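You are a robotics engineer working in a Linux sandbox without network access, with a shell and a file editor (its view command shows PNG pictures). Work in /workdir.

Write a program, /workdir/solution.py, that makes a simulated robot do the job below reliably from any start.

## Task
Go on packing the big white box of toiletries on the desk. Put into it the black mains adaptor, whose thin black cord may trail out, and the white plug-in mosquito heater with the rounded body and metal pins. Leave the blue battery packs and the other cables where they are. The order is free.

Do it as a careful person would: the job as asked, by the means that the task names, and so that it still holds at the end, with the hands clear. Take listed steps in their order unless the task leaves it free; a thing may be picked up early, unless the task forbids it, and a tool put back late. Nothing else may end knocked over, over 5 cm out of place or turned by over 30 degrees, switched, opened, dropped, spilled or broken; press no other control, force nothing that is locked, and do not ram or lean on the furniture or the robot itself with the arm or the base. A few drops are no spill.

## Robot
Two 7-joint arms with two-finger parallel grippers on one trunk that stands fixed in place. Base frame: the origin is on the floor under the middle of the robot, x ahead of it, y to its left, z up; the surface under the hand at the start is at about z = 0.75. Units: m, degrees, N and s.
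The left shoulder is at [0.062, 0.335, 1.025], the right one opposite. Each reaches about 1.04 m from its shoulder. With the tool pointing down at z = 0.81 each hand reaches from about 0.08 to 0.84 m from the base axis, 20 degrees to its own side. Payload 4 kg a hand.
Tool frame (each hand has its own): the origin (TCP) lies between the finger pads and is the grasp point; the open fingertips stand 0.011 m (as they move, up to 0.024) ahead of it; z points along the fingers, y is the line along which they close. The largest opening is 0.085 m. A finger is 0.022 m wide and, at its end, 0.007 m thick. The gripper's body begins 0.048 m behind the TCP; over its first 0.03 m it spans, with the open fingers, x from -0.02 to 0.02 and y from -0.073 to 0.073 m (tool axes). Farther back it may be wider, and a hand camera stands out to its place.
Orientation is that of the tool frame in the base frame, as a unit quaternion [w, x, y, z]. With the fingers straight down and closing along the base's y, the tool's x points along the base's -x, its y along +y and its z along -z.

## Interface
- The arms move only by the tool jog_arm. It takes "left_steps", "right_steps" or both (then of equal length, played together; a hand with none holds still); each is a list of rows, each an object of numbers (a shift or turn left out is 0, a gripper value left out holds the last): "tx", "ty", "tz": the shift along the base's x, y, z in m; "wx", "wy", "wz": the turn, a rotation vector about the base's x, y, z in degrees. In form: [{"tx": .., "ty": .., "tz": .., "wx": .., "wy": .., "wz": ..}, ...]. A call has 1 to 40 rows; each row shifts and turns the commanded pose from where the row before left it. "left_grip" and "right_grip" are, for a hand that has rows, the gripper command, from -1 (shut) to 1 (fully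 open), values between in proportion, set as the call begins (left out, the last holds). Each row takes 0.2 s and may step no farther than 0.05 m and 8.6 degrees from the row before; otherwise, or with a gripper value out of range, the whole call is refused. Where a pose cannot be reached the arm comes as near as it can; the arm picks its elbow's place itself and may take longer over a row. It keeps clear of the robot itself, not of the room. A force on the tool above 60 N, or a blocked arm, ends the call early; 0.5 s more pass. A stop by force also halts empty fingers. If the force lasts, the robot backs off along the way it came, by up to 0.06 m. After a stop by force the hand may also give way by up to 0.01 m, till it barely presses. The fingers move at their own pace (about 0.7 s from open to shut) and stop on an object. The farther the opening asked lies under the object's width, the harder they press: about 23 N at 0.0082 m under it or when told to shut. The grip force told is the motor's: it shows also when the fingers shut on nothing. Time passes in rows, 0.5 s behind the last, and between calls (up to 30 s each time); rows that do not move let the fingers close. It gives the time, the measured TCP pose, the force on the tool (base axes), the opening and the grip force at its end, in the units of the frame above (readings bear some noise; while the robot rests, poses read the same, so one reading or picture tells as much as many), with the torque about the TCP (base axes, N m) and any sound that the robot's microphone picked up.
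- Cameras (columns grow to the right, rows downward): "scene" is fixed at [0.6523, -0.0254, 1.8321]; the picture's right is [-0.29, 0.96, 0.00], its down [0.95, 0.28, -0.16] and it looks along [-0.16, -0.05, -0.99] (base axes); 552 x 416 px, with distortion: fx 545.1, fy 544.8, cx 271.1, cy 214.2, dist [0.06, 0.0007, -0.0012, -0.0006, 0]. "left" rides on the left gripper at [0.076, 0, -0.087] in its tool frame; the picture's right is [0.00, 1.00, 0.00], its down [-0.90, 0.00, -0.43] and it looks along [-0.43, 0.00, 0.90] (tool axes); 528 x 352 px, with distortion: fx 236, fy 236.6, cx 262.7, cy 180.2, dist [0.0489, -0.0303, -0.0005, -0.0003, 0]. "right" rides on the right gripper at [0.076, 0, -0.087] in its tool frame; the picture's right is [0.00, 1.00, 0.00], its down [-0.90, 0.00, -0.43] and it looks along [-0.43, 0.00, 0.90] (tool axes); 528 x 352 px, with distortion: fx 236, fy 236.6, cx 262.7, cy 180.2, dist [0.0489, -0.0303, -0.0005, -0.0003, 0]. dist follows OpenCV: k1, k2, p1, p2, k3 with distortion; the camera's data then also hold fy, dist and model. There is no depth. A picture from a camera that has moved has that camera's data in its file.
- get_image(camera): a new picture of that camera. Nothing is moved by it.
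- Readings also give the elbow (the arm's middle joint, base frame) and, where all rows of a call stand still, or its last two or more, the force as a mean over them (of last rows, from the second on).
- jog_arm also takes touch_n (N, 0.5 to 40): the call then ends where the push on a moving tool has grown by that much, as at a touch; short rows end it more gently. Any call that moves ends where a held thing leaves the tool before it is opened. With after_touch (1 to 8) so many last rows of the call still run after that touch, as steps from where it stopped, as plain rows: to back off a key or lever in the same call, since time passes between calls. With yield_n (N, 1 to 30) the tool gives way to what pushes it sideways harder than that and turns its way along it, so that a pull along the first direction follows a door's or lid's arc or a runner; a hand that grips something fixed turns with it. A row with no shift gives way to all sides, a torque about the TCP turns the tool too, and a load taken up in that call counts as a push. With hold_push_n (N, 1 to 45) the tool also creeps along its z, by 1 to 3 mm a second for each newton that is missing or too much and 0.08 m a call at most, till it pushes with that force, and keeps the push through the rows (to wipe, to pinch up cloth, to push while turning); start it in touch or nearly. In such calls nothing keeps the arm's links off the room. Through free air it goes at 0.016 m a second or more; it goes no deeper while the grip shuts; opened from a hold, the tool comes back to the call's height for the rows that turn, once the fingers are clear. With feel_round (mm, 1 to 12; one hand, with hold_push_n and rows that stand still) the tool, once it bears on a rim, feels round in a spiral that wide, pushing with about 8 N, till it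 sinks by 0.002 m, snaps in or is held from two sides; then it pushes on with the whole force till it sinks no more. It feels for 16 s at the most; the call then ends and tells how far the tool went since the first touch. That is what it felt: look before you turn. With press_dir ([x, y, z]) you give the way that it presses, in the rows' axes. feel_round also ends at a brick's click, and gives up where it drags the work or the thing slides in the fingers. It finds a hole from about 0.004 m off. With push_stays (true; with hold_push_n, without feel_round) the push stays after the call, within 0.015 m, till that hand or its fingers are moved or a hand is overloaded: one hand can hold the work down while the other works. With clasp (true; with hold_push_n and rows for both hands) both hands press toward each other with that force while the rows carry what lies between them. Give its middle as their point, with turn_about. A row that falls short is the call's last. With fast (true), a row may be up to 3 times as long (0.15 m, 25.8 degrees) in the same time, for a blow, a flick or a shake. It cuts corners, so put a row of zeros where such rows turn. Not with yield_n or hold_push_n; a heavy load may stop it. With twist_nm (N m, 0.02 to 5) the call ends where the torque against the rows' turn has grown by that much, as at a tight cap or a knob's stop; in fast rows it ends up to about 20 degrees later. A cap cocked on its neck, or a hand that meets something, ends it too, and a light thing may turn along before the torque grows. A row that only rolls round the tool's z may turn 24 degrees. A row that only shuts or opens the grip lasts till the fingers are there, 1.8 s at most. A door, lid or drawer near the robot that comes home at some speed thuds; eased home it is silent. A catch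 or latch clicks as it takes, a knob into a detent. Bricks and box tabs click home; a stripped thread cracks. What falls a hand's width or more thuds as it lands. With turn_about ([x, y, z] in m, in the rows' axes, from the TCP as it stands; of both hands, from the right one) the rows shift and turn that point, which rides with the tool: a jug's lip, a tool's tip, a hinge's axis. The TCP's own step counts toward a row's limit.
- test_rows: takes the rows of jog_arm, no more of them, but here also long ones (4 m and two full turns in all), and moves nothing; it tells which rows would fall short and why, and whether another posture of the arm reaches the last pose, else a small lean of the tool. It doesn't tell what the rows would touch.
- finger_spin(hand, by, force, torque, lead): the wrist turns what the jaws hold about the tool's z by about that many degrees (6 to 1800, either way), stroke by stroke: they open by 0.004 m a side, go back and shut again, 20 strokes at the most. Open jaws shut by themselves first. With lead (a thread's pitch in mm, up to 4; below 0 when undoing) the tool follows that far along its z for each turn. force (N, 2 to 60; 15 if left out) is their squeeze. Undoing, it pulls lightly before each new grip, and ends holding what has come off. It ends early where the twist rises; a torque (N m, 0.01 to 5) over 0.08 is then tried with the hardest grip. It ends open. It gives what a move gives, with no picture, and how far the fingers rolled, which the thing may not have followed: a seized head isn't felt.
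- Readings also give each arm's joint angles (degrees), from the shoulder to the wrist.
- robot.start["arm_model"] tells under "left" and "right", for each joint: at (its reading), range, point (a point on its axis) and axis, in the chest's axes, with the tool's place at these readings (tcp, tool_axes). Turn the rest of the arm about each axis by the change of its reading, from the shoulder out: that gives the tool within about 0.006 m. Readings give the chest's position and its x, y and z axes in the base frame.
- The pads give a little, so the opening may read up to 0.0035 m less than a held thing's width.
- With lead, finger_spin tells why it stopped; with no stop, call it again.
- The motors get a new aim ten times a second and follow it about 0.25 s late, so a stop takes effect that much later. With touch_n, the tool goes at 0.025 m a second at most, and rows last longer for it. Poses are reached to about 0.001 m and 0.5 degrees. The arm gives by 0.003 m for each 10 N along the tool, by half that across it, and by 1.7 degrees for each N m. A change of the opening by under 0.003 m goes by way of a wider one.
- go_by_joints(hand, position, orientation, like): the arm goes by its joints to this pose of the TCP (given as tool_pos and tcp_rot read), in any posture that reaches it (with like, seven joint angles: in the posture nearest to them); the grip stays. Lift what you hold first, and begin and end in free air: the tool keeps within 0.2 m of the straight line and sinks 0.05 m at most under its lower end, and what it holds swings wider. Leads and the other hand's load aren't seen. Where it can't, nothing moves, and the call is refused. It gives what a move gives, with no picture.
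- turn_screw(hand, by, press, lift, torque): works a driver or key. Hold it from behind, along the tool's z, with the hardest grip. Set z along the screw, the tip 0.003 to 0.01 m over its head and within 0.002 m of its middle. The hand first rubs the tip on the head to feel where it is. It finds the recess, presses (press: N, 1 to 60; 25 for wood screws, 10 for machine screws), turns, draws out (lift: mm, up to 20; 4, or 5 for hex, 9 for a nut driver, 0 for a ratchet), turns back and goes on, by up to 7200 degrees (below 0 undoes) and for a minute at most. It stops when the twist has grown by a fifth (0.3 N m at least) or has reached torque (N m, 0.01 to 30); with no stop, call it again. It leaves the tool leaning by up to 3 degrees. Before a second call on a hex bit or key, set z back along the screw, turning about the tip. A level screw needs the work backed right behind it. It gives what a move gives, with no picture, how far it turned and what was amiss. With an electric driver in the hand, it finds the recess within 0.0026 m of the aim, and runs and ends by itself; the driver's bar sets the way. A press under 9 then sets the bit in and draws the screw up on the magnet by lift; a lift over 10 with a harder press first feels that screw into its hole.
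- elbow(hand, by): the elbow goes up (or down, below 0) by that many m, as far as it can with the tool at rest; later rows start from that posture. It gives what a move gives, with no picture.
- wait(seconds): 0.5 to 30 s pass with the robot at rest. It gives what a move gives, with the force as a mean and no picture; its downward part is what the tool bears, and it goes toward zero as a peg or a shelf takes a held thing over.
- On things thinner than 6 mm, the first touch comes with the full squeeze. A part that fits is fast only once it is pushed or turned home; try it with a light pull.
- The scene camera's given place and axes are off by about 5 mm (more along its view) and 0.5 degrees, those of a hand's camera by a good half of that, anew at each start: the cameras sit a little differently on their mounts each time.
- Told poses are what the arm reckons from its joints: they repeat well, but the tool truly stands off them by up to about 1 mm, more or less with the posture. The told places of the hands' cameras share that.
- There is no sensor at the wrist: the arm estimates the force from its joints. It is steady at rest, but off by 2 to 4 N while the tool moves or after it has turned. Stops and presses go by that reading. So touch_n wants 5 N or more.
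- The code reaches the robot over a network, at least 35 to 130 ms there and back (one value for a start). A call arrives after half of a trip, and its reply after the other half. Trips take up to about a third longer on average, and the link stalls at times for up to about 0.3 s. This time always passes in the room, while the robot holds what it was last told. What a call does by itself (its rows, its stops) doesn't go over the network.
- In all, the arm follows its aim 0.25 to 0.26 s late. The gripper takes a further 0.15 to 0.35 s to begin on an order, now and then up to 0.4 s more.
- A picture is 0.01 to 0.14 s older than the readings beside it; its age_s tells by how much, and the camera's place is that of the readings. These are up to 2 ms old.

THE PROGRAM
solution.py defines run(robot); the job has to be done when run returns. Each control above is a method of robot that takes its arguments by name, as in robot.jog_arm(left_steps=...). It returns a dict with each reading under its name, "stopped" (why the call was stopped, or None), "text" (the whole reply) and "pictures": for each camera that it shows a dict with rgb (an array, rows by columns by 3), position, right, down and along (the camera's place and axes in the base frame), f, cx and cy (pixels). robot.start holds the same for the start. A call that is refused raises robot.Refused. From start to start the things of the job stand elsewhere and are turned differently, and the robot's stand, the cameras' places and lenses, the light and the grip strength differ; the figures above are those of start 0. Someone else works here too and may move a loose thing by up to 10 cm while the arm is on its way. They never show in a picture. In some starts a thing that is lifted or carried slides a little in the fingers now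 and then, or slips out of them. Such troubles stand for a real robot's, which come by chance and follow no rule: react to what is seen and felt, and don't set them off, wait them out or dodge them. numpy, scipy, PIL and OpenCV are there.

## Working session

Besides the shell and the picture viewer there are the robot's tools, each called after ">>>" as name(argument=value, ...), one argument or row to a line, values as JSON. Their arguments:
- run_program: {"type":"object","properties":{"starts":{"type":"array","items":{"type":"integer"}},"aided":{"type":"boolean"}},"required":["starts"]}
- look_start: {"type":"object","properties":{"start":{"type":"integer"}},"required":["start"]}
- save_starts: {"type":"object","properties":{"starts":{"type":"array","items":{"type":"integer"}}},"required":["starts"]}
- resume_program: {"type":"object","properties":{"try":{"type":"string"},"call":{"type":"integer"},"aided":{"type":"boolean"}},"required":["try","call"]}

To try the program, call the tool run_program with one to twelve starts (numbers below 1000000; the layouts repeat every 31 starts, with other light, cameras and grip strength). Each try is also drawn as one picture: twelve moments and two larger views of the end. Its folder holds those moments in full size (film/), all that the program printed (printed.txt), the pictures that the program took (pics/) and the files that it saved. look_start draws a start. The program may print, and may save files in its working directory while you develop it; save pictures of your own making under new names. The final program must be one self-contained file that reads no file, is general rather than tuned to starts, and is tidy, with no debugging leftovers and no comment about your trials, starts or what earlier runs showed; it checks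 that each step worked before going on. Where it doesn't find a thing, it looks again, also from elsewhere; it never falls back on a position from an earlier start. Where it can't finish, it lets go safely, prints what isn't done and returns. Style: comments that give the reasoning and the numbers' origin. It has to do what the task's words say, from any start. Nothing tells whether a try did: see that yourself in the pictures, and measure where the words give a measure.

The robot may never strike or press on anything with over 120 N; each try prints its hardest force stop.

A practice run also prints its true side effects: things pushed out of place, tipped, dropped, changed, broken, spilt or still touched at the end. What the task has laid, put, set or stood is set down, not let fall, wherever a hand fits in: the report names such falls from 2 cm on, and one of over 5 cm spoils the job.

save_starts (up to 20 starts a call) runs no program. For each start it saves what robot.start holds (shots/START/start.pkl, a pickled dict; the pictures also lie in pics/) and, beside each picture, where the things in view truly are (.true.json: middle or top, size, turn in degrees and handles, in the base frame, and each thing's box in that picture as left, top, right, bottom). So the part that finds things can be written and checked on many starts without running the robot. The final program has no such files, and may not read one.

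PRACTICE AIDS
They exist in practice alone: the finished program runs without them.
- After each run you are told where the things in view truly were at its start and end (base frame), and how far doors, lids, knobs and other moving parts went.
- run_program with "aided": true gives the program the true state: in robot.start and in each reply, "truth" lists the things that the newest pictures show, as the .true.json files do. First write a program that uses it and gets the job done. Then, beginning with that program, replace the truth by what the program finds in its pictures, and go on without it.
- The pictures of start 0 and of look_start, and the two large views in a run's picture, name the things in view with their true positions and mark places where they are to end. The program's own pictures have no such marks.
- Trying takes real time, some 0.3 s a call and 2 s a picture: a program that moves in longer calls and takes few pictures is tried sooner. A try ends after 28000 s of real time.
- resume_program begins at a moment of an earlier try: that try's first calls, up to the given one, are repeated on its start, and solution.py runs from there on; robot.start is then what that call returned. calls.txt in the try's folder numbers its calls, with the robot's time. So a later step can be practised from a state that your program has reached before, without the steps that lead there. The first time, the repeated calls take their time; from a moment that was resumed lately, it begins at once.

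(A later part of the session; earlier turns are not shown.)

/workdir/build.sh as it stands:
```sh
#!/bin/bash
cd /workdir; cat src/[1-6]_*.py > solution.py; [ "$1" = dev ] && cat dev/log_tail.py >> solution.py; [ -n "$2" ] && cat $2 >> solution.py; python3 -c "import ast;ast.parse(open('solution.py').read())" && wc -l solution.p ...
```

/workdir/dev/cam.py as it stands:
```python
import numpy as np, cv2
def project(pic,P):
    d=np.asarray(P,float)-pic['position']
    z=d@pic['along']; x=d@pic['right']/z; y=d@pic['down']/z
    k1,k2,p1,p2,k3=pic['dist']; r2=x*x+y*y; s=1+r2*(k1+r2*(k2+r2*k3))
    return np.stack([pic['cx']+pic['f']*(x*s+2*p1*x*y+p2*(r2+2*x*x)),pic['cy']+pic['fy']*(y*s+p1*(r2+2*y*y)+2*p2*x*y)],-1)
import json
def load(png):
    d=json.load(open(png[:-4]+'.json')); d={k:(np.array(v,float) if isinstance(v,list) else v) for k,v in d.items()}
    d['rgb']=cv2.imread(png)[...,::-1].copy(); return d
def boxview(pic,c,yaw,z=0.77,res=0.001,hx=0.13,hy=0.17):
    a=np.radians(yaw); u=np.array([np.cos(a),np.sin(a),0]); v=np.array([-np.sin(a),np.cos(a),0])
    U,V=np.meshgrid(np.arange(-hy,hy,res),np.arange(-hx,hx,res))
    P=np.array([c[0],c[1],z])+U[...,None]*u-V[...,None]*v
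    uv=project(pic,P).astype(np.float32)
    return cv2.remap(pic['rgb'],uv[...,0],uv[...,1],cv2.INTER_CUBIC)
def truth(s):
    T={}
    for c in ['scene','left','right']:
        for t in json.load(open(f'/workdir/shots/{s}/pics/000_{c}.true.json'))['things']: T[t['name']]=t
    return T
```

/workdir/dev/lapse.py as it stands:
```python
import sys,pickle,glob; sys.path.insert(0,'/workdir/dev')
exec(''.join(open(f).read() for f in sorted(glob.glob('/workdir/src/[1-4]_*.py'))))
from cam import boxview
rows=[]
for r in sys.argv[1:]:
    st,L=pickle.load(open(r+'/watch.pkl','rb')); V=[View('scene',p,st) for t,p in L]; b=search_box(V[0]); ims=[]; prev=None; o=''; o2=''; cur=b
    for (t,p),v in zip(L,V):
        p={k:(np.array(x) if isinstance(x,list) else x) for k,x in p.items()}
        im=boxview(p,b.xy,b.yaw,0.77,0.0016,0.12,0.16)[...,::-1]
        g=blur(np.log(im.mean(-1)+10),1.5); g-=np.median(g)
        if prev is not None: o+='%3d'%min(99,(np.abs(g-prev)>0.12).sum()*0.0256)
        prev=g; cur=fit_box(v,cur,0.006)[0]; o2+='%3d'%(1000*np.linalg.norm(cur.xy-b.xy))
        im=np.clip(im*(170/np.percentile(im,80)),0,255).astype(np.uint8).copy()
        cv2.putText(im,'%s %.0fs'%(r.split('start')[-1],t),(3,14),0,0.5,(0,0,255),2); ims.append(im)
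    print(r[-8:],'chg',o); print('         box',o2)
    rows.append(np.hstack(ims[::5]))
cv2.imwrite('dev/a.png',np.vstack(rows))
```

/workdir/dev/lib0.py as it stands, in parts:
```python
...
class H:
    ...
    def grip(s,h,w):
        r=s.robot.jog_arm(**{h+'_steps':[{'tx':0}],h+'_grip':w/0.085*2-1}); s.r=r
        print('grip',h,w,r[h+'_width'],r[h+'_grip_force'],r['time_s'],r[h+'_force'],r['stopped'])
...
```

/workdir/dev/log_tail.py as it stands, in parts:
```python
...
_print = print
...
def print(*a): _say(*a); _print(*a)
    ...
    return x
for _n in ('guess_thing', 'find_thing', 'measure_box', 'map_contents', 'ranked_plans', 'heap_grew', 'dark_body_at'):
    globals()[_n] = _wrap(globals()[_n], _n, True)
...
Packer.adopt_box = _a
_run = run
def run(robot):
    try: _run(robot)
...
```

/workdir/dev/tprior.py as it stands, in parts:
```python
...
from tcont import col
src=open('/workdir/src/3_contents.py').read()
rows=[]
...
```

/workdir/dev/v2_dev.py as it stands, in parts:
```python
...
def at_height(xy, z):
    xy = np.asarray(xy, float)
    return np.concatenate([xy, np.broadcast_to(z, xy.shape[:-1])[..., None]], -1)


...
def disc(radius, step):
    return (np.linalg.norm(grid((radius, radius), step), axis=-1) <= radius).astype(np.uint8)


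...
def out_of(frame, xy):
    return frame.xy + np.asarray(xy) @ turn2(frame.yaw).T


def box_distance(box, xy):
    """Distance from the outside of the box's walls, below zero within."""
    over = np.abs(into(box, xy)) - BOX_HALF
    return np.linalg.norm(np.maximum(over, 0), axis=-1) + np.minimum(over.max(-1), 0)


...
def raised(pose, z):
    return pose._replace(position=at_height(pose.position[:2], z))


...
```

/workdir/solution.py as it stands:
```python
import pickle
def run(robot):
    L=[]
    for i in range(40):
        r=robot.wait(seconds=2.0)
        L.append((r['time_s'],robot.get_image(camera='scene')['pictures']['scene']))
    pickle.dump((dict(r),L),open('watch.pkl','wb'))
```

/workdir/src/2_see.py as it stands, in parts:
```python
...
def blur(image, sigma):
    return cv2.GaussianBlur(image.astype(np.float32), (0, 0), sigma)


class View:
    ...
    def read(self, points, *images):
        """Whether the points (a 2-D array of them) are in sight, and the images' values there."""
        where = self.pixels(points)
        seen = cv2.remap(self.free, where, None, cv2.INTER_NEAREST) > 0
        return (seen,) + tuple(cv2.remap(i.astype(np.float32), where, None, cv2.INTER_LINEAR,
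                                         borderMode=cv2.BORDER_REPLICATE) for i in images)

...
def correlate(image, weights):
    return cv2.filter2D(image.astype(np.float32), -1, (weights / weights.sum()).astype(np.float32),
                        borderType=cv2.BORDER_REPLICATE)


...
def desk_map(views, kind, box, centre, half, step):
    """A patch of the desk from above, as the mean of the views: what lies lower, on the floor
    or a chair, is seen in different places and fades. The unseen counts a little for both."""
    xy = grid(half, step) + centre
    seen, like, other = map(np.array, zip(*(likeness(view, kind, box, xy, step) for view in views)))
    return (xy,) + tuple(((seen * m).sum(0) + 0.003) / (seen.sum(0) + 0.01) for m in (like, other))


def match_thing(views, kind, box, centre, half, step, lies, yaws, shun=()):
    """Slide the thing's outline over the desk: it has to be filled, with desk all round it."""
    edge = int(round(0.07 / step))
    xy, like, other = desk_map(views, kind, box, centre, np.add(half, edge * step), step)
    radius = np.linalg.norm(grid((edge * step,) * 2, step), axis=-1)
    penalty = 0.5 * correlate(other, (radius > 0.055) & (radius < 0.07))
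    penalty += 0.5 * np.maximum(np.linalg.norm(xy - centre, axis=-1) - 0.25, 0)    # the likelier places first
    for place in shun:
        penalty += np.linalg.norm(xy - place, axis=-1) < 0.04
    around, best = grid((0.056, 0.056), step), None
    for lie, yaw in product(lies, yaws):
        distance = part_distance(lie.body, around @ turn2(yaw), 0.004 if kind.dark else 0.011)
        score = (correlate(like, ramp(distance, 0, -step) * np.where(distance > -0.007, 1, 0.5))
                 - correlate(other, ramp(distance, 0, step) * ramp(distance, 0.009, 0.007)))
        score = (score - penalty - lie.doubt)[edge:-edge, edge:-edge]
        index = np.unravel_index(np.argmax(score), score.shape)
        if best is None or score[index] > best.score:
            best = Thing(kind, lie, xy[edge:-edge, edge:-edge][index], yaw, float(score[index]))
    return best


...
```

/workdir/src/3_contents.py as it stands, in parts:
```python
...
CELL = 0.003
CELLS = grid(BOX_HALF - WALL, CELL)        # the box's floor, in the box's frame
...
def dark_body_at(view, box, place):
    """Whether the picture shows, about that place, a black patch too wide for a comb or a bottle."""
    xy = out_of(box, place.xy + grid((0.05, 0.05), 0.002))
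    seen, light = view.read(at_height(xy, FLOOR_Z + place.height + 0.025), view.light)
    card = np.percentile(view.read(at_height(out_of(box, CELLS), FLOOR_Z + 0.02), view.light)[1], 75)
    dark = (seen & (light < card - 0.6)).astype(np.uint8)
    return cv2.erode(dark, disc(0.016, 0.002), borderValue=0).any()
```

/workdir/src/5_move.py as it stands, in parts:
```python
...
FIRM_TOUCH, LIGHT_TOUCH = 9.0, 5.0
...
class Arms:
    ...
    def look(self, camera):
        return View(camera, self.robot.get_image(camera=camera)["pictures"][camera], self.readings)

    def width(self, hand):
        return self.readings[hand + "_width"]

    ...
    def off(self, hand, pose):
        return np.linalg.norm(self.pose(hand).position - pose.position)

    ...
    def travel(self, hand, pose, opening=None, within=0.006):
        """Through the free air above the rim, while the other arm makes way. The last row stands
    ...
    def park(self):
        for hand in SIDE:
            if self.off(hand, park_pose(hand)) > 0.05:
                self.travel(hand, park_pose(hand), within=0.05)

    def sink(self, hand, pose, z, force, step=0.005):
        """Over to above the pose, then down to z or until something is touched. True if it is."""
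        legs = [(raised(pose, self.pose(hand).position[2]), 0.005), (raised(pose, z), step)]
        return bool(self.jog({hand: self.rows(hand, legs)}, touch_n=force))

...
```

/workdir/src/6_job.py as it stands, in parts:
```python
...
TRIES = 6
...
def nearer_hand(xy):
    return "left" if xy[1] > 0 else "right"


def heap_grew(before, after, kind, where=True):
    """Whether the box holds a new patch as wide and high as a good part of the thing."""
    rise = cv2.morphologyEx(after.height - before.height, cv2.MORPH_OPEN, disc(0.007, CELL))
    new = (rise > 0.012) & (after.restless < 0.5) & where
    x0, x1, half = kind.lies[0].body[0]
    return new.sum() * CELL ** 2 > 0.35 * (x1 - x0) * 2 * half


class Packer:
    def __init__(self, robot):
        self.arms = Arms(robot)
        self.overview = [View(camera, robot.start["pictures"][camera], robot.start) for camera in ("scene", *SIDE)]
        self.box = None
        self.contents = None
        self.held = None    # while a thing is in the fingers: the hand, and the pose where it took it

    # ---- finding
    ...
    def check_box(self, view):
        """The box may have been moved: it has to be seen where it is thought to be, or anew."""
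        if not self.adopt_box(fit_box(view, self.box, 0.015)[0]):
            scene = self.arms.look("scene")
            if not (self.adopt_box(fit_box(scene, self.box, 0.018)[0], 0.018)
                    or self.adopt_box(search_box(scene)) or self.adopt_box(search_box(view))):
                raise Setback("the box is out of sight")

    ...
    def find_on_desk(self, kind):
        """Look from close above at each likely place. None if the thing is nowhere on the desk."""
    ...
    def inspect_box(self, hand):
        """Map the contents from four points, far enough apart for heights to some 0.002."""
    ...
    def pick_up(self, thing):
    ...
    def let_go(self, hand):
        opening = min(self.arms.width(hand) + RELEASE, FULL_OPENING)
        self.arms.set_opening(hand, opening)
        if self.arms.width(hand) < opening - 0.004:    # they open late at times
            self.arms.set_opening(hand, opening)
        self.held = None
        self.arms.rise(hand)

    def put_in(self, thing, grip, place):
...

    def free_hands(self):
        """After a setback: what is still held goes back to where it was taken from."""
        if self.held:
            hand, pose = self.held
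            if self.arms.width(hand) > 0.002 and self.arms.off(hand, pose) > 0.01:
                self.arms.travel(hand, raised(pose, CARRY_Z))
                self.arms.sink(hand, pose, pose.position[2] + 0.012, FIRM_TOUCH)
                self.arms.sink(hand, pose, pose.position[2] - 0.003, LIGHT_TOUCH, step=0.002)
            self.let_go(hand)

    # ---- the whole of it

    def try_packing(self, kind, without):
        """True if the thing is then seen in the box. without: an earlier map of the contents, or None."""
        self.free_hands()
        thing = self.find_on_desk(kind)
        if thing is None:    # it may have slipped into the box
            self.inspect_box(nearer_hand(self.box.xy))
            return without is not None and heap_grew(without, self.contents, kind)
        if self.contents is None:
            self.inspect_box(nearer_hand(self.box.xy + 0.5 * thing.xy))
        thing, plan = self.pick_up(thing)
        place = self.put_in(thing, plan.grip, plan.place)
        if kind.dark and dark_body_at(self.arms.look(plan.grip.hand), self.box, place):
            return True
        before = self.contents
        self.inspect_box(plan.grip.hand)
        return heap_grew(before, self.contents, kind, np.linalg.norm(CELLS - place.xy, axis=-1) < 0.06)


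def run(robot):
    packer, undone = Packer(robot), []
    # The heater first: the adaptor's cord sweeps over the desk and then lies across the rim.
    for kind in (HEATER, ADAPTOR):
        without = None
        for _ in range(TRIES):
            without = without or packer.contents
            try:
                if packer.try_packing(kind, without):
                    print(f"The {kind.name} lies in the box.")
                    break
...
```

>>> resume_program(
  try="runs/011_start29",
  call=53,
)

```text
start 29: the program ran to its end; ended at 203 s after 80 calls; force stops 0; side effects: none; picture: runs/014_start29/film.png
truly, at the start (base frame, m): black mains adaptor middle [0.564, -0.194, 0.765], turned -92.0 degrees; big white box middle [0.789, -0.123, 0.812], turned -79.0 degrees; white plug-in mosquito heater middle [0.58, 0.108, 0.764], turned -90.0 degrees
truly, at the end (base frame, m): black mains adaptor middle [0.808, -0.075, 0.783], turned 104.0 degrees; big white box middle [0.789, -0.123, 0.812], turned -79.0 degrees; white plug-in mosquito heater middle [0.81, -0.174, 0.768], turned -79.0 degrees
```

>>> resume_program(
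  try="runs/011_start31",
  call=52,
)

```text
start 31: the program ran to its end; ended at 197 s after 80 calls; force stops 0; side effects: none; picture: runs/015_start31/film.png
truly, at the start (base frame, m): black mains adaptor middle [0.514, -0.144, 0.765], turned -92.0 degrees; big white box middle [0.723, -0.128, 0.812], turned 80.0 degrees; white plug-in mosquito heater middle [0.53, 0.158, 0.764], turned -90.0 degrees; black cord of the mains adaptor middle [0.424, -0.147, 0.756]; barrel plug of the mains adaptor middle [0.512, -0.353, 0.754], turned -169.0 degrees; white carton of cotton buds middle [0.632, -0.211, 0.765], turned 80.0 degrees; white carton of thread middle [0.633, -0.246, 0.762], turned 79.0 degrees; small yellow pack of plasters middle [0.627, -0.106, 0.759], turned 78.0 degrees
truly, at the end (base frame, m): black mains adaptor middle [0.762, -0.187, 0.775], turned -91.0 degrees; big white box middle [0.702, -0.094, 0.815], turned 88.0 degrees; white plug-in mosquito heater middle [0.732, -0.052, 0.771], turned -92.0 degrees
```

```bash
cd /workdir && cp solution.py dev/watch2.py && ./build.sh dev && python3 dev/lapse.py runs/014_start29 runs/015_start31
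```

```text
1103 solution.py
_start29 chg  92 99 99 79 99 99 99 73 52 18 77 99 99 84 44 99 99 73 97 72 99 99 61 76 99 99 78 94 44 99 99 99 99 99 99 76 66 58 64
         box   0  0  0  0  0  0  0  0  0  0  0  0  0  0  0  0  0  0  0  0  0  0  0  0  0  0  0  0  0  0  0  0  0  0  0  0  0  0  0  0
_start31 chg  99 41 99 99 99 75 99 93 99 99 29 58  0  0  0  0  0  0  0  0  0  0  0  0  0  0  0  0  0  0  0  0  0  0  0  0  0  0  0
         box   0  1  1  0  1  3  4  8  7  8 11 11 11 11 11 11 11 11 11 11 11 11 11 11 11 11 11 11 11 11 11 11 11 11 11 11 11 11 11 11
```

View /workdir/dev/a.png

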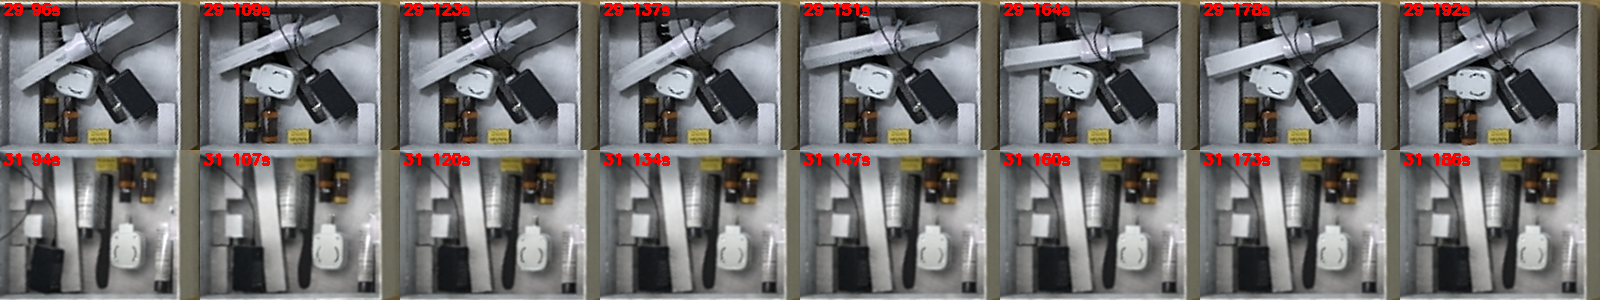

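```bash
cd /workdir && cat > solution.py <<'E'
def run(robot):
    robot.wait(seconds=0.5)
E
```

```text
(no output)
```

>>> resume_program(
  try="runs/011_start31",
  call=52,
)

```text
start 31: the program ran to its end; ended at 93 s after 1 calls; force stops 0; side effects: none; picture: runs/016_start31/film.png
truly, at the start (base frame, m): black mains adaptor middle [0.514, -0.144, 0.765], turned -92.0 degrees; big white box middle [0.723, -0.128, 0.812], turned 80.0 degrees; white plug-in mosquito heater middle [0.53, 0.158, 0.764], turned -90.0 degrees; black cord of the mains adaptor middle [0.424, -0.147, 0.756]; barrel plug of the mains adaptor middle [0.512, -0.353, 0.754], turned -169.0 degrees; white carton of cotton buds middle [0.632, -0.211, 0.765], turned 80.0 degrees; white carton of thread middle [0.633, -0.246, 0.762], turned 79.0 degrees; small yellow pack of plasters middle [0.627, -0.106, 0.759], turned 78.0 degrees
truly, at the end (base frame, m): black mains adaptor middle [0.76, -0.197, 0.778], turned -88.0 degrees; big white box middle [0.701, -0.106, 0.814], turned 88.0 degrees; white plug-in mosquito heater middle [0.727, -0.065, 0.769], turned -93.0 degrees; black cord of the mains adaptor middle [0.664, -0.244, 0.817]
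```

>>> resume_program(
  try="runs/011_start29",
  call=53,
)

```text
start 29: the program ran to its end; ended at 94 s after 1 calls; force stops 0; side effects: none; picture: runs/017_start29/film.png
truly, at the start (base frame, m): black mains adaptor middle [0.564, -0.194, 0.765], turned -92.0 degrees; big white box middle [0.789, -0.123, 0.812], turned -79.0 degrees; white plug-in mosquito heater middle [0.58, 0.108, 0.764], turned -90.0 degrees
truly, at the end (base frame, m): black mains adaptor middle [0.809, -0.075, 0.784], turned 103.0 degrees; big white box middle [0.789, -0.123, 0.812], turned -79.0 degrees; white plug-in mosquito heater middle [0.802, -0.172, 0.769], turned -29.0 degrees; red switch of the socket block middle [0.38, 0.655, 0.778], turned to -12.0 degrees (shut -12.0, open 12.0)
truly, parts that move: red switch of the socket block turns from -12 (shut) to 12 (open) degrees: -12 at the start, -12 to -12 on the way, -12 at the end
```

```bash
cd /workdir && ./build.sh dev
```

```text
1103 solution.py
```

```bash
cd /workdir && python3 - <<'E'
import re
def sub(f,a,b,n=1):
    s=open(f).read(); assert s.count(a)>=1,(f,a); open(f,'w').write(s.replace(a,b) if n==0 else s.replace(a,b,n))
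f='src/2_see.py'
sub(f,"seen, like, other = map(","seen, like, clutter = map(")
sub(f,"for m in (like, other))","for m in (like, clutter))")
sub(f,"xy, like, other = desk_map(","xy, like, clutter = desk_map(")
sub(f,"correlate(other,","correlate(clutter,",0)

f='src/3_contents.py'
sub(f,'''    return cv2.erode(dark, disc(0.016, 0.002), borderValue=0).any()
''','''    return cv2.erode(dark, disc(0.016, 0.002), borderValue=0).any()


def heap_grew(before, after, kind, where=True):
    """Whether the box holds a new patch as wide and high as a good part of the thing."""
    rise = cv2.morphologyEx(after.height - before.height, cv2.MORPH_OPEN, disc(0.007, CELL))
    new = (rise > 0.012) & (after.restless < 0.5) & where
    x0, x1, half = kind.lies[0].body[0]
    return new.sum() * CELL ** 2 > 0.35 * (x1 - x0) * 2 * half


def stirred(before, after, box):
    """Whether anything in the box has moved between two pictures from the same place. The grain
    changes the light by under 0.12; a carton's edge that shifts by 0.002 changes some 4 cm2."""
    points = at_height(out_of(box, CELLS), FLOOR_Z + 0.02)
    seen, change = after.read(points, blur(after.light - before.light, 1.3))
    return (seen & (np.abs(change - np.median(change)) > 0.12)).sum() * CELL ** 2 > 0.0003
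''')

f='src/5_move.py'
sub(f,'''    def width(self, hand):''','''    def wait(self, seconds):
        self.readings = self.robot.wait(seconds=seconds)

    def width(self, hand):''')

f='src/6_job.py'
s=open(f).read()
a=s.index("def heap_grew"); b=s.index("class Packer")
s=s[:a]+s[b:]
a=s.index("    def free_hands"); 
s=s[:a]+'''    def free_hands(self):
        """After a setback: what is still held goes back to where it was taken from. True if
        the thing has left the fingers over the box."""
        if not self.held:
            return False
        hand, pose = self.held
        self.arms.wait(1.0)    # fingers that have lost their thing take 0.7 s to shut
        if self.arms.width(hand) > 0.002 and self.arms.off(hand, pose) > 0.01:
            self.arms.travel(hand, raised(pose, CARRY_Z))
            self.arms.sink(hand, pose, pose.position[2] + 0.012, FIRM_TOUCH)
            self.arms.sink(hand, pose, pose.position[2] - 0.003, LIGHT_TOUCH, step=0.002)
        self.let_go(hand)
        return box_distance(self.box, self.arms.pose(hand).position[:2]) < 0.03

    # ---- the whole of it

    def has_arrived(self, kind, before, where=True):
        """Whether the box holds the thing, by a new map of it against an earlier one."""
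        self.inspect_box(nearer_hand(self.box.xy))
        return before is not None and heap_grew(before, self.contents, kind, where)

    def try_packing(self, kind, without):
        """True if the thing is then seen in the box. without: an earlier map of the contents, or None."""
        if self.free_hands() and self.has_arrived(kind, without):
            return True
        thing = self.find_on_desk(kind)
        if thing is None:
            return self.has_arrived(kind, without)
        if self.contents is None:
            self.inspect_box(nearer_hand(self.box.xy + 0.5 * thing.xy))
        thing, plan = self.pick_up(thing)
        place = self.put_in(thing, plan.grip, plan.place)
        if kind is ADAPTOR:    # looked for after the hand has left, in case the cord hung on a finger
            self.arms.park()
            view = self.arms.look("scene")
            self.check_box(view)
            if dark_body_at(view, self.box, place):
                return True
        return self.has_arrived(kind, self.contents, np.linalg.norm(CELLS - place.xy, axis=-1) < 0.06)

    def comes_to_rest(self):
        """The soft pouch can go on shifting its neighbours for a minute or two after the box was
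        touched. The job holds only once all lies still."""
        view = self.arms.look("scene")
        for _ in range(60):
            self.arms.wait(2.0)
            before, view = view, self.arms.look("scene")
            if not stirred(before, view, self.box):
                return True
        return False


def run(robot):
    packer, undone = Packer(robot), []
    # The heater first: the adaptor's cord sweeps over the desk and then lies across the rim.
    for kind in (HEATER, ADAPTOR):
        without = None
        for _ in range(TRIES):
            without = without or packer.contents
            try:
                if packer.try_packing(kind, without):
                    print(f"The {kind.name} lies in the box.")
                    break
                print(f"The {kind.name} is not seen in the box.")
            except (Setback, robot.Refused) as setback:
                print(f"Setback with the {kind.name}: {setback}.")
        else:
            undone.append(f"the {kind.name} is not known to be in the box")
    try:
        packer.free_hands()
        packer.arms.park()
        if packer.box is not None and not packer.comes_to_rest():
            undone.append("things in the box are still shifting")
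    except (Setback, robot.Refused) as setback:
        undone.append(f"the hands are not clear, as {setback}")
    for what in undone:
        print(f"Not done: {what}.")
'''
open(f,'w').write(s)
sub('dev/log_tail.py',"'heap_grew', 'dark_body_at')","'heap_grew', 'dark_body_at', 'stirred')")
E
grep -n "without" src/6_job.py
```

```text
241:    def try_packing(self, kind, without):
242:        """True if the thing is then seen in the box. without: an earlier map of the contents, or None."""
243:        if self.free_hands() and self.has_arrived(kind, without):
247:            return self.has_arrived(kind, without)
276:        without = None
278:            without = without or packer.contents
280:                if packer.try_packing(kind, without):
```

```bash
cd /workdir && python3 - <<'E'
def sub(f,a,b,n=1):
    s=open(f).read(); assert s.count(a)>=1,(f,a); open(f,'w').write(s.replace(a,b) if n==0 else s.replace(a,b,n))
f='src/6_job.py'
s=open(f).read()
a=s.index("    def has_arrived"); b=s.index("    def comes_to_rest")
s=s[:a]+'''    def has_arrived(self, kind, hand, where=True):
        """Whether the box holds the thing, by a new map of it against the one from before."""
        self.inspect_box(hand)
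        return kind.name in self.without and heap_grew(self.without[kind.name], self.contents, kind, where)

    def try_packing(self, kind):
        """True if the thing is then seen in the box."""
        if self.free_hands() and self.has_arrived(kind, nearer_hand(self.box.xy)):
            return True
        thing = self.find_on_desk(kind)
        if thing is None:
            return self.has_arrived(kind, nearer_hand(self.box.xy))
        if self.contents is None:
            self.inspect_box(nearer_hand(self.box.xy + 0.5 * thing.xy))
        self.without[kind.name] = self.contents
        thing, plan = self.pick_up(thing)
        place = self.put_in(thing, plan.grip, plan.place)
        if kind is ADAPTOR:    # looked for after the hand has left, in case the cord hung on a finger
            self.arms.park()
            view = self.arms.look("scene")
            self.check_box(view)
            if dark_body_at(view, self.box, place):
                return True
        return self.has_arrived(kind, plan.grip.hand, np.linalg.norm(CELLS - place.xy, axis=-1) < 0.06)

'''+s[b:]
open(f,'w').write(s)
sub(f,"""        without = None
        for _ in range(TRIES):
            without = without or packer.contents
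""","""        for _ in range(TRIES):
""")
sub(f,"packer.try_packing(kind, without)","packer.try_packing(kind)")
sub(f,"""        self.held = None    # while""","""        self.without = {}   # by a thing's name: the contents when it was last seen on the desk
        self.held = None    # while""")
sub('dev/log_tail.py',"_run = run\n","""_rest = Packer.comes_to_rest
def _r(self):
    t = self.arms.readings['time_s']; r = _rest(self); _print('rest', r, 'after %.0f s' % (self.arms.readings['time_s'] - t), 'dark', [e[2] for e in _EV if e[0] == 'dark_body_at']); return r
Packer.comes_to_rest = _r
_run = run
""")
E
./build.sh dev; python3 -c "
for l in (0,29,12,14,18,2,5,23,26,13,22,25): print(31*13+l,end=', ')"
```

```text
1142 solution.py
403, 432, 415, 417, 421, 405, 408, 426, 429, 416, 425, 428, 
```

>>> run_program(
  starts=[403,432,415,417,421,405,408,426,429,416,425,428],
)

```text
start 403: the program ran to its end; ended at 102 s after 58 calls; force stops 0; side effects: box was pushed out of place; picture: runs/018_start403/film.png
truly, at the start (base frame, m): black mains adaptor middle [0.514, -0.144, 0.765], turned -92.0 degrees; big white box middle [0.722, -0.127, 0.812], turned 80.0 degrees; white plug-in mosquito heater middle [0.53, 0.158, 0.764], turned -90.0 degrees; black cord of the mains adaptor middle [0.424, -0.147, 0.756]
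truly, at the end (base frame, m): black mains adaptor middle [0.685, -0.167, 0.788], turned -73.0 degrees; big white box middle [0.626, -0.101, 0.812], turned 109.0 degrees; white plug-in mosquito heater middle [0.679, -0.065, 0.767], turned -134.0 degrees; barrel plug of the mains adaptor middle [0.486, -0.303, 0.756], turned 88.0 degrees; black cord of the mains adaptor middle [0.549, -0.236, 0.82]
The mosquito heater lies in the box.
The mains adaptor lies in the box.
rest True after 3 s dark [np.True_]

start 432: the program ran to its end; ended at 151 s after 97 calls; force stops 0; side effects: none; picture: runs/018_start432/film.png
truly, at the start (base frame, m): black mains adaptor middle [0.564, -0.194, 0.765], turned -92.0 degrees; big white box middle [0.789, -0.123, 0.812], turned -79.0 degrees; white plug-in mosquito heater middle [0.58, 0.108, 0.764], turned -90.0 degrees; black cord of the mains adaptor middle [0.474, -0.197, 0.756]; barrel plug of the mains adaptor middle [0.562, -0.403, 0.754], turned -169.0 degrees; cap of the body lotion tube middle [0.71, -0.224, 0.767], turned -78.0 degrees
truly, at the end (base frame, m): black mains adaptor middle [0.72, -0.079, 0.768], turned 116.0 degrees; big white box middle [0.789, -0.123, 0.812], turned -79.0 degrees; white plug-in mosquito heater middle [0.814, -0.194, 0.774], turned 101.0 degrees
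The mosquito heater lies in the box.
The mains adaptor lies in the box.
rest True after 59 s dark [np.True_]

start 415: the program ran to its end; ended at 111 s after 62 calls; force stops 0; side effects: none; picture: runs/018_start415/film.png
truly, at the start (base frame, m): black mains adaptor middle [0.564, -0.144, 0.765], turned -92.0 degrees; big white box middle [0.798, 0.04, 0.812], turned 91.0 degrees; white plug-in mosquito heater middle [0.58, 0.158, 0.764], turned -90.0 degrees; black cord of the mains adaptor middle [0.474, -0.147, 0.756]; cap of the toner bottle middle [0.698, 0.12, 0.765], turned -88.0 degrees
truly, at the end (base frame, m): black mains adaptor middle [0.819, 0.01, 0.772], turned -133.0 degrees; big white box middle [0.798, 0.04, 0.812], turned 91.0 degrees; white plug-in mosquito heater middle [0.804, -0.064, 0.794], turned -56.0 degrees
The mosquito heater lies in the box.
The mains adaptor lies in the box.
rest True after 12 s dark [np.True_]

start 417: the program ran to its end; ended at 119 s after 69 calls; force stops 0; side effects: none; picture: runs/018_start417/film.png
truly, at the start (base frame, m): black mains adaptor middle [0.514, -0.194, 0.765], turned -92.0 degrees; big white box middle [0.714, 0.094, 0.813], turned -84.0 degrees; white plug-in mosquito heater middle [0.53, 0.108, 0.764], turned -90.0 degrees; black cord of the mains adaptor middle [0.424, -0.197, 0.756]
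truly, at the end (base frame, m): black mains adaptor middle [0.748, 0.142, 0.791], turned 33.0 degrees; big white box middle [0.714, 0.095, 0.816], turned -84.0 degrees; white plug-in mosquito heater middle [0.697, 0.059, 0.771], turned 96.0 degrees; red switch of the socket block middle [0.33, 0.655, 0.778], turned to -12.0 degrees (shut -12.0, open 12.0)
truly, parts that move: red switch of the socket block turns from -12 (shut) to 12 (open) degrees: -12 at the start, -12 to -12 on the way, -12 at the end
The mosquito heater lies in the box.
The mains adaptor lies in the box.
rest True after 8 s dark [np.True_]

start 421: the program ran to its end; ended at 174 s after 89 calls; force stops 0; side effects: none; picture: runs/018_start421/film.png
truly, at the start (base frame, m): black mains adaptor middle [0.514, -0.094, 0.765], turned -92.0 degrees; big white box middle [0.724, -0.06, 0.812], turned -97.0 degrees; white plug-in mosquito heater middle [0.53, 0.208, 0.764], turned -90.0 degrees; black cord of the mains adaptor middle [0.424, -0.097, 0.756]; barrel plug of the mains adaptor middle [0.512, -0.303, 0.754], turned -169.0 degrees; cap of the body lotion tube middle [0.618, -0.132, 0.767], turned -96.0 degrees; white carton of cotton pads middle [0.668, 0.081, 0.762], turned -96.0 degrees; white tube of body lotion middle [0.671, -0.138, 0.76], turned -96.0 degrees
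truly, at the end (base frame, m): black mains adaptor middle [0.768, -0.031, 0.789], turned -5.0 degrees; big white box middle [0.724, -0.06, 0.812], turned -97.0 degrees; white plug-in mosquito heater middle [0.53, 0.208, 0.764], turned -90.0 degrees
Setback with the mosquito heater: the mosquito heater is not where it was seen.
Setback with the mosquito heater: the mosquito heater is not where it was seen.
Setback with the mosquito heater: the mosquito heater is not where it was seen.
Setback with the mosquito heater: the mosquito heater is not where it was seen.
Setback with the mosquito heater: the mosquito heater is not where it was seen.
Setback with the mosquito heater: the mosquito heater is not where it was seen.
The mains adaptor lies in the box.
rest True after 3 s dark [np.True_]
Not done: the mosquito heater is not known to be in the box.

start 405: the program ran to its end; ended at 101 s after 58 calls; force stops 0; side effects: none; picture: runs/018_start405/film.png
truly, at the start (base frame, m): black mains adaptor middle [0.514, -0.144, 0.765], turned -92.0 degrees; big white box middle [0.745, 0.031, 0.812], turned -84.0 degrees; white plug-in mosquito heater middle [0.53, 0.158, 0.764], turned -90.0 degrees; black cord of the mains adaptor middle [0.424, -0.147, 0.756]; barrel plug of the mains adaptor middle [0.512, -0.353, 0.754], turned -169.0 degrees; cap of the body lotion tube middle [0.658, -0.063, 0.767], turned -83.0 degrees
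truly, at the end (base frame, m): black mains adaptor middle [0.781, 0.07, 0.789], turned 5.0 degrees; big white box middle [0.745, 0.031, 0.812], turned -84.0 degrees; white plug-in mosquito heater middle [0.765, -0.03, 0.776], turned 148.0 degrees; red switch of the socket block middle [0.33, 0.705, 0.778], turned to -12.0 degrees (shut -12.0, open 12.0)
truly, parts that move: red switch of the socket block turns from -12 (shut) to 12 (open) degrees: -12 at the start, -12 to -12 on the way, -12 at the end
The mosquito heater lies in the box.
The mains adaptor lies in the box.
rest True after 5 s dark [np.True_]

start 408: the program ran to its end; ended at 98 s after 55 calls; force stops 0; side effects: none; picture: runs/018_start408/film.png
truly, at the start (base frame, m): black mains adaptor middle [0.564, -0.094, 0.765], turned -92.0 degrees; big white box middle [0.772, 0.017, 0.812], turned -96.0 degrees; white plug-in mosquito heater middle [0.58, 0.208, 0.764], turned -90.0 degrees; black cord of the mains adaptor middle [0.474, -0.097, 0.756]; barrel plug of the mains adaptor middle [0.562, -0.303, 0.754], turned -169.0 degrees; cap of the body lotion tube middle [0.667, -0.057, 0.767], turned -95.0 degrees; pale pouch with a shower cap middle [0.697, 0.055, 0.787]
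truly, at the end (base frame, m): black mains adaptor middle [0.798, 0.03, 0.768], turned -49.0 degrees; big white box middle [0.773, 0.023, 0.812], turned -96.0 degrees; white plug-in mosquito heater middle [0.77, -0.062, 0.779], turned 67.0 degrees
The mosquito heater lies in the box.
The mains adaptor lies in the box.
rest True after 3 s dark [np.True_]

start 426: the program ran to its end; ended at 244 s after 172 calls; force stops 0; side effects: none; picture: runs/018_start426/film.png
truly, at the start (base frame, m): black mains adaptor middle [0.514, -0.144, 0.765], turned -92.0 degrees; big white box middle [0.723, -0.031, 0.812], turned -84.0 degrees; white plug-in mosquito heater middle [0.53, 0.158, 0.764], turned -90.0 degrees; black cord of the mains adaptor middle [0.424, -0.147, 0.756]; cap of the body lotion tube middle [0.635, -0.124, 0.767], turned -83.0 degrees; barrel plug of the mains adaptor middle [0.512, -0.353, 0.754], turned -169.0 degrees; white tube of body lotion middle [0.688, -0.118, 0.76], turned -83.0 degrees; white carton of cotton pads middle [0.639, 0.095, 0.762], turned -84.0 degrees
truly, at the end (base frame, m): black mains adaptor middle [0.716, -0.016, 0.78], turned 164.0 degrees; big white box middle [0.723, -0.031, 0.812], turned -84.0 degrees; white plug-in mosquito heater middle [0.801, -0.146, 0.786], turned 31.0 degrees; red switch of the socket block middle [0.33, 0.705, 0.778], turned to -12.0 degrees (shut -12.0, open 12.0)
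truly, parts that move: red switch of the socket block turns from -12 (shut) to 12 (open) degrees: -12 at the start, -12 to -12 on the way, -12 at the end
The mosquito heater lies in the box.
The mains adaptor lies in the box.
rest False after 156 s dark [np.True_]
Not done: things in the box are still shifting.

start 429: the program ran to its end; ended at 127 s after 77 calls; force stops 0; side effects: none; picture: runs/018_start429/film.png
truly, at the start (base frame, m): black mains adaptor middle [0.514, -0.144, 0.765], turned -92.0 degrees; big white box middle [0.748, 0.0, 0.812], turned 96.0 degrees; white plug-in mosquito heater middle [0.53, 0.158, 0.764], turned -90.0 degrees; black cord of the mains adaptor middle [0.424, -0.147, 0.756]
truly, at the end (base frame, m): black mains adaptor middle [0.779, 0.027, 0.768], turned 152.0 degrees; big white box middle [0.748, 0.0, 0.812], turned 96.0 degrees; white plug-in mosquito heater middle [0.743, -0.093, 0.79], turned -170.0 degrees; red switch of the socket block middle [0.33, 0.705, 0.778], turned to -12.0 degrees (shut -12.0, open 12.0)
truly, parts that move: red switch of the socket block turns from -12 (shut) to 12 (open) degrees: -12 at the start, -12 to -12 on the way, -12 at the end
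The mosquito heater lies in the box.
The mains adaptor lies in the box.
rest True after 29 s dark [np.True_]

start 416: the program ran to its end; ended at 123 s after 71 calls; force stops 0; side effects: none; picture: runs/018_start416/film.png
truly, at the start (base frame, m): black mains adaptor middle [0.564, -0.144, 0.765], turned -92.0 degrees; big white box middle [0.772, 0.002, 0.812], turned 78.0 degrees; white plug-in mosquito heater middle [0.58, 0.158, 0.764], turned -90.0 degrees; black cord of the mains adaptor middle [0.474, -0.147, 0.756]
truly, at the end (base frame, m): black mains adaptor middle [0.835, 0.079, 0.787], turned 114.0 degrees; big white box middle [0.772, 0.002, 0.812], turned 78.0 degrees; white plug-in mosquito heater middle [0.8, -0.067, 0.786], turned 81.0 degrees
The mosquito heater lies in the box.
The mains adaptor lies in the box.
rest True after 24 s dark [np.True_]

start 425: the program ran to its end; ended at 113 s after 67 calls; force stops 0; side effects: none; picture: runs/018_start425/film.png
truly, at the start (base frame, m): black mains adaptor middle [0.514, -0.144, 0.765], turned -92.0 degrees; big white box middle [0.737, 0.014, 0.812], turned 92.0 degrees; white plug-in mosquito heater middle [0.53, 0.158, 0.764], turned -90.0 degrees; black cord of the mains adaptor middle [0.424, -0.147, 0.756]; white carton of cotton buds middle [0.666, -0.09, 0.765], turned 93.0 degrees; white carton of thread middle [0.675, -0.122, 0.762], turned 92.0 degrees; small yellow pack of plasters middle [0.639, 0.016, 0.759], turned 93.0 degrees; barrel plug of the mains adaptor middle [0.512, -0.353, 0.754], turned -169.0 degrees
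truly, at the end (base frame, m): black mains adaptor middle [0.793, 0.026, 0.771], turned -13.0 degrees; big white box middle [0.737, 0.014, 0.812], turned 92.0 degrees; white plug-in mosquito heater middle [0.714, 0.067, 0.778], turned -178.0 degrees; red switch of the socket block middle [0.33, 0.705, 0.778], turned to -12.0 degrees (shut -12.0, open 12.0)
truly, parts that move: red switch of the socket block turns from -12 (shut) to 12 (open) degrees: -12 at the start, -12 to -12 on the way, -12 at the end
The mosquito heater lies in the box.
The mains adaptor lies in the box.
rest True after 16 s dark [np.True_]

start 428: the program ran to its end; ended at 149 s after 81 calls; force stops 0; side effects: none; picture: runs/018_start428/film.png
truly, at the start (base frame, m): black mains adaptor middle [0.514, -0.094, 0.765], turned -92.0 degrees; big white box middle [0.707, 0.138, 0.812], turned 84.0 degrees; white plug-in mosquito heater middle [0.53, 0.208, 0.764], turned -90.0 degrees; black cord of the mains adaptor middle [0.424, -0.097, 0.756]
truly, at the end (base frame, m): black mains adaptor middle [0.74, 0.114, 0.805], turned 32.0 degrees; big white box middle [0.707, 0.138, 0.812], turned 84.0 degrees; white plug-in mosquito heater middle [0.734, 0.225, 0.781], turned -94.0 degrees
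The mosquito heater lies in the box.
The mains adaptor lies in the box.
rest True after 3 s dark [np.True_]
```

```bash
cd /workdir; grep -v "pic \|ranked" runs/018_start421/log.txt | cut -c1-170 | head -30; echo; grep "\* box\|lies" runs/018_start403/log.txt | cut -c1-100; grep "put_in\|pick_up" runs/018_start403/log.txt | grep -v "pic \|\*" | cut -c1-130
```

```text
 * box Box([ 0.724 -0.053] 83.4 s=0.72) True
 * guess_thing Thing(mosquito heater L0 [0.532 0.224] 270 s=0.62)
      5.1 l+19 travel<look_from_above<find_on_desk    [0.5089 0.2478 0.9589] y135 p25 w0.0851 g0 F[5.6, -1.6, 0.9] 
 * box Box([ 0.724 -0.053] 77.5 s=0.00) False
 * box Box([ 0.724 -0.053] 83.4 s=0.69) True
 * find_thing Thing(mosquito heater L0 [0.528 0.223] -90 s=0.87)
      9.0 l  8 travel<look_from_above<inspect_box     [0.6719 0.0072 0.9681] y180 p25 w0.0851 g0 F[6.8, -2.8, -0.4] 
 * box Box([ 0.721 -0.061] 83.2 s=0.85) True
     10.5 l  3 travel<look_from_above<inspect_box     [ 0.7196 -0.0608  0.9696] y180 p25 w0.0851 g0 F[7.3, -3.4, 0.1] 
     11.8 l  3 travel<look_from_above<inspect_box     [ 0.6685 -0.1216  0.9688] y180 p25 w0.0851 g0 F[6.4, -2.9, -0.5] 
     13.8 l  3 travel<look_from_above<inspect_box     [ 0.6691 -0.0618  0.969 ] y180 p25 w0.0851 g0 F[6.9, -2.2, -0.2] 
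 * measure_box Box([ 0.7212 -0.06  ] 83.4 s=0.86)
 * box Box([ 0.7212 -0.06  ] 83.4 s=0.86) True
 * map_contents Contents
 * guess_thing Thing(mains adaptor L0 [ 0.516 -0.08 ] 30 s=0.72)
     22.7 r+17 travel<choose<pick_up                  [0.5282 0.2207 0.9405] y-90 p10 w0.0742 g0 F[-1.6, -0.2, -2.1] 
 * can_follow True
 * choose Plan(1.63 Grip(right t0 p10 aside 0.000 open 0.074 c=0.87) Place([-0.036  0.009] 105 h=0.002 c=0.76))
 * box Box([ 0.7212 -0.06  ] 77.5 s=0.00) False
 * box Box([ 0.7238 -0.0535] 83.4 s=0.69) True
 * see_again Thing(mosquito heater L0 [0.526 0.22 ] -90 s=0.75)
     28.7 r 25 sink<go_down_to<pick_up                [0.5266 0.2168 0.8221] y-90 p10 w0.0739 g0 F[2.3, 0.9, 0.4] 
 * find_thing Thing(mosquito heater L0 [0.528 0.214] 88 s=0.46)
 * see_again Thing(mosquito heater L0 [0.528 0.214] 88 s=0.46)
Setback with the mosquito heater: the mosquito heater is not where it was seen.
 * guess_thing Thing(mosquito heater L0 [0.532 0.224] 270 s=0.62)
     31.7 r  7 rise<travel<look_from_above            [0.5252 0.2174 0.9401] y-90 p10 w0.0739 g0 F[0.6, 1.3, 1.6] 
     35.9 l+16 travel<look_from_above<find_on_desk    [0.5094 0.2466 0.9586] y135 p25 w0.0851 g0 F[6.0, -1.7, 0.3] 
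 * box Box([ 0.7212 -0.06  ] 77.5 s=0.00) False
 * box Box([ 0.7238 -0.053 ] 83.4 s=0.69) True

 * box Box([ 0.725  -0.1245] 79.6 s=0.65) True
 * box Box([ 0.725  -0.1245] 73.7 s=0.00) False
 * box Box([ 0.7195 -0.121 ] 81.7 s=0.78) True
 * box Box([ 0.7145 -0.117 ] 82.0 s=0.93) True
 * box Box([ 0.7112 -0.116 ] 82.6 s=0.85) True
 * box Box([ 0.7112 -0.116 ] 76.7 s=0.00) False
 * box Box([ 0.7088 -0.1115] 84.7 s=0.77) True
 * box Box([ 0.6958 -0.1105] 88.1 s=0.29) False
 * box Box([ 0.7027 -0.105 ] 77.7 s=0.16) False
 * box Box([ 0.674 -0.084] 91.8 s=0.46) True
 * box Box([ 0.665  -0.0995] 91.4 s=0.67) True
 * box Box([ 0.6505 -0.0955] 97.3 s=0.49) True
 * box Box([ 0.6458 -0.0975] 100.8 s=0.88) True
The mosquito heater lies in the box.
 * box Box([ 0.6443 -0.099 ] 101.0 s=0.77) True
 * box Box([ 0.6478 -0.1   ] 101.0 s=0.76) True
 * box Box([ 0.6458 -0.1085] 103.6 s=0.97) True
 * box Box([ 0.6313 -0.098 ] 108.9 s=0.79) True
The mains adaptor lies in the box.
     19.9 r 13 travel<go_down_to<pick_up              [0.5327 0.1652 0.9396] y-90 p25 w0.0741 g0 F[0.0, -1.2, -1.1] 
     26.1 r 26 sink<go_down_to<pick_up                [0.5269 0.1646 0.8243] y-90 p25 w0.0743 g0 F[1.3, 0.2, 1.5] 
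     29.1 r 11 sink<go_down_to<pick_up                [0.5273 0.1648 0.7788] y-90 p25 w0.0743 g0 F[-0.7, -1.5, -1.2] 
     30.8 r  1 set_opening<pick_up<try_packing        [0.5274 0.1647 0.7791] y-90 p25 w0.0508 g41 F[-0.9, -0.8, -0.6] 
     33.0 r  8 rise<pick_up<try_packing               [0.5272 0.1646 0.9403] y-90 p25 w0.0508 g41 F[-1.0, -1.6, -1.4] 
     36.0 r 12 travel<put_in<try_packing              [ 0.7657 -0.0936  0.9397] y-172 p25 w0.0508 g41 F[0.2, -1.4, -5.1] 
     38.0 r  3 travel<put_in<try_packing              [ 0.7242 -0.0529  0.9401] y-163 p25 w0.0508 g41 F[-0.4, -3.0, -3.8] 
     45.5 r 34 sink<land<put_in                       [ 0.7166 -0.0708  0.7933] y-164 p25 w0.0508 g41 F[1.5, 0.9, 0.4] 
     48.0 r  9 sink<land<put_in                       [ 0.716  -0.0689  0.7822] y-164 p25 w0.0508 g41 F[-2.4, -0.2, 0.7] stopped i
     49.4 r  1 set_opening<let_go<put_in              [ 0.7159 -0.0694  0.7821] y-164 p25 w0.0637 g0 F[-1.0, -1.2, -0.1] 
     51.5 r  8 rise<let_go<put_in                     [ 0.7163 -0.0699  0.9403] y-164 p25 w0.0633 g0 F[-0.3, 0.0, -0.8] 
     68.5 l+15 travel<choose<pick_up                  [ 0.4917 -0.1216  0.9391] y210 p40 w0.0764 g0 F[2.6, 2.5, -7.0] 
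     74.7 l 26 sink<go_down_to<pick_up                [ 0.4978 -0.1219  0.8248] y210 p40 w0.0764 g0 F[0.2, 1.4, 1.3] 
     77.7 l 11 sink<go_down_to<pick_up                [ 0.4971 -0.1223  0.7805] y212 p40 w0.0764 g1 F[2.3, 1.7, 4.9] 
     79.5 l  1 set_opening<pick_up<try_packing        [ 0.4961 -0.1224  0.7794] y212 p40 w0.0432 g42 F[1.4, 0.1, 3.3] 
     81.9 l  8 rise<pick_up<try_packing               [ 0.4958 -0.1222  0.9402] y212 p40 w0.0432 g41 F[1.2, -0.5, -0.7] 
     83.6 l  6 travel<put_in<try_packing              [ 0.7062 -0.1522  0.9396] y176 p40 w0.0432 g42 F[0.5, 2.8, -0.8] 
     90.0 l 28 sink<land<put_in                       [ 0.7062 -0.1583  0.8147] y179 p40 w0.0432 g41 F[0.5, -1.4, 0.5] 
     92.2 l 19 sink<land<put_in                       [ 0.7057 -0.1577  0.8075] y179 p40 w0.0432 g41 F[-0.3, -0.4, 0.2] stopped in
     93.4 l  1 set_opening<let_go<put_in              [ 0.7057 -0.1577  0.8075] y179 p40 w0.0552 g0 F[-1.5, 0.7, 0.3] 
     95.3 l  7 rise<let_go<put_in                     [ 0.7054 -0.1573  0.9398] y179 p40 w0.0552 g0 F[2.0, 0.1, -0.4] 
```

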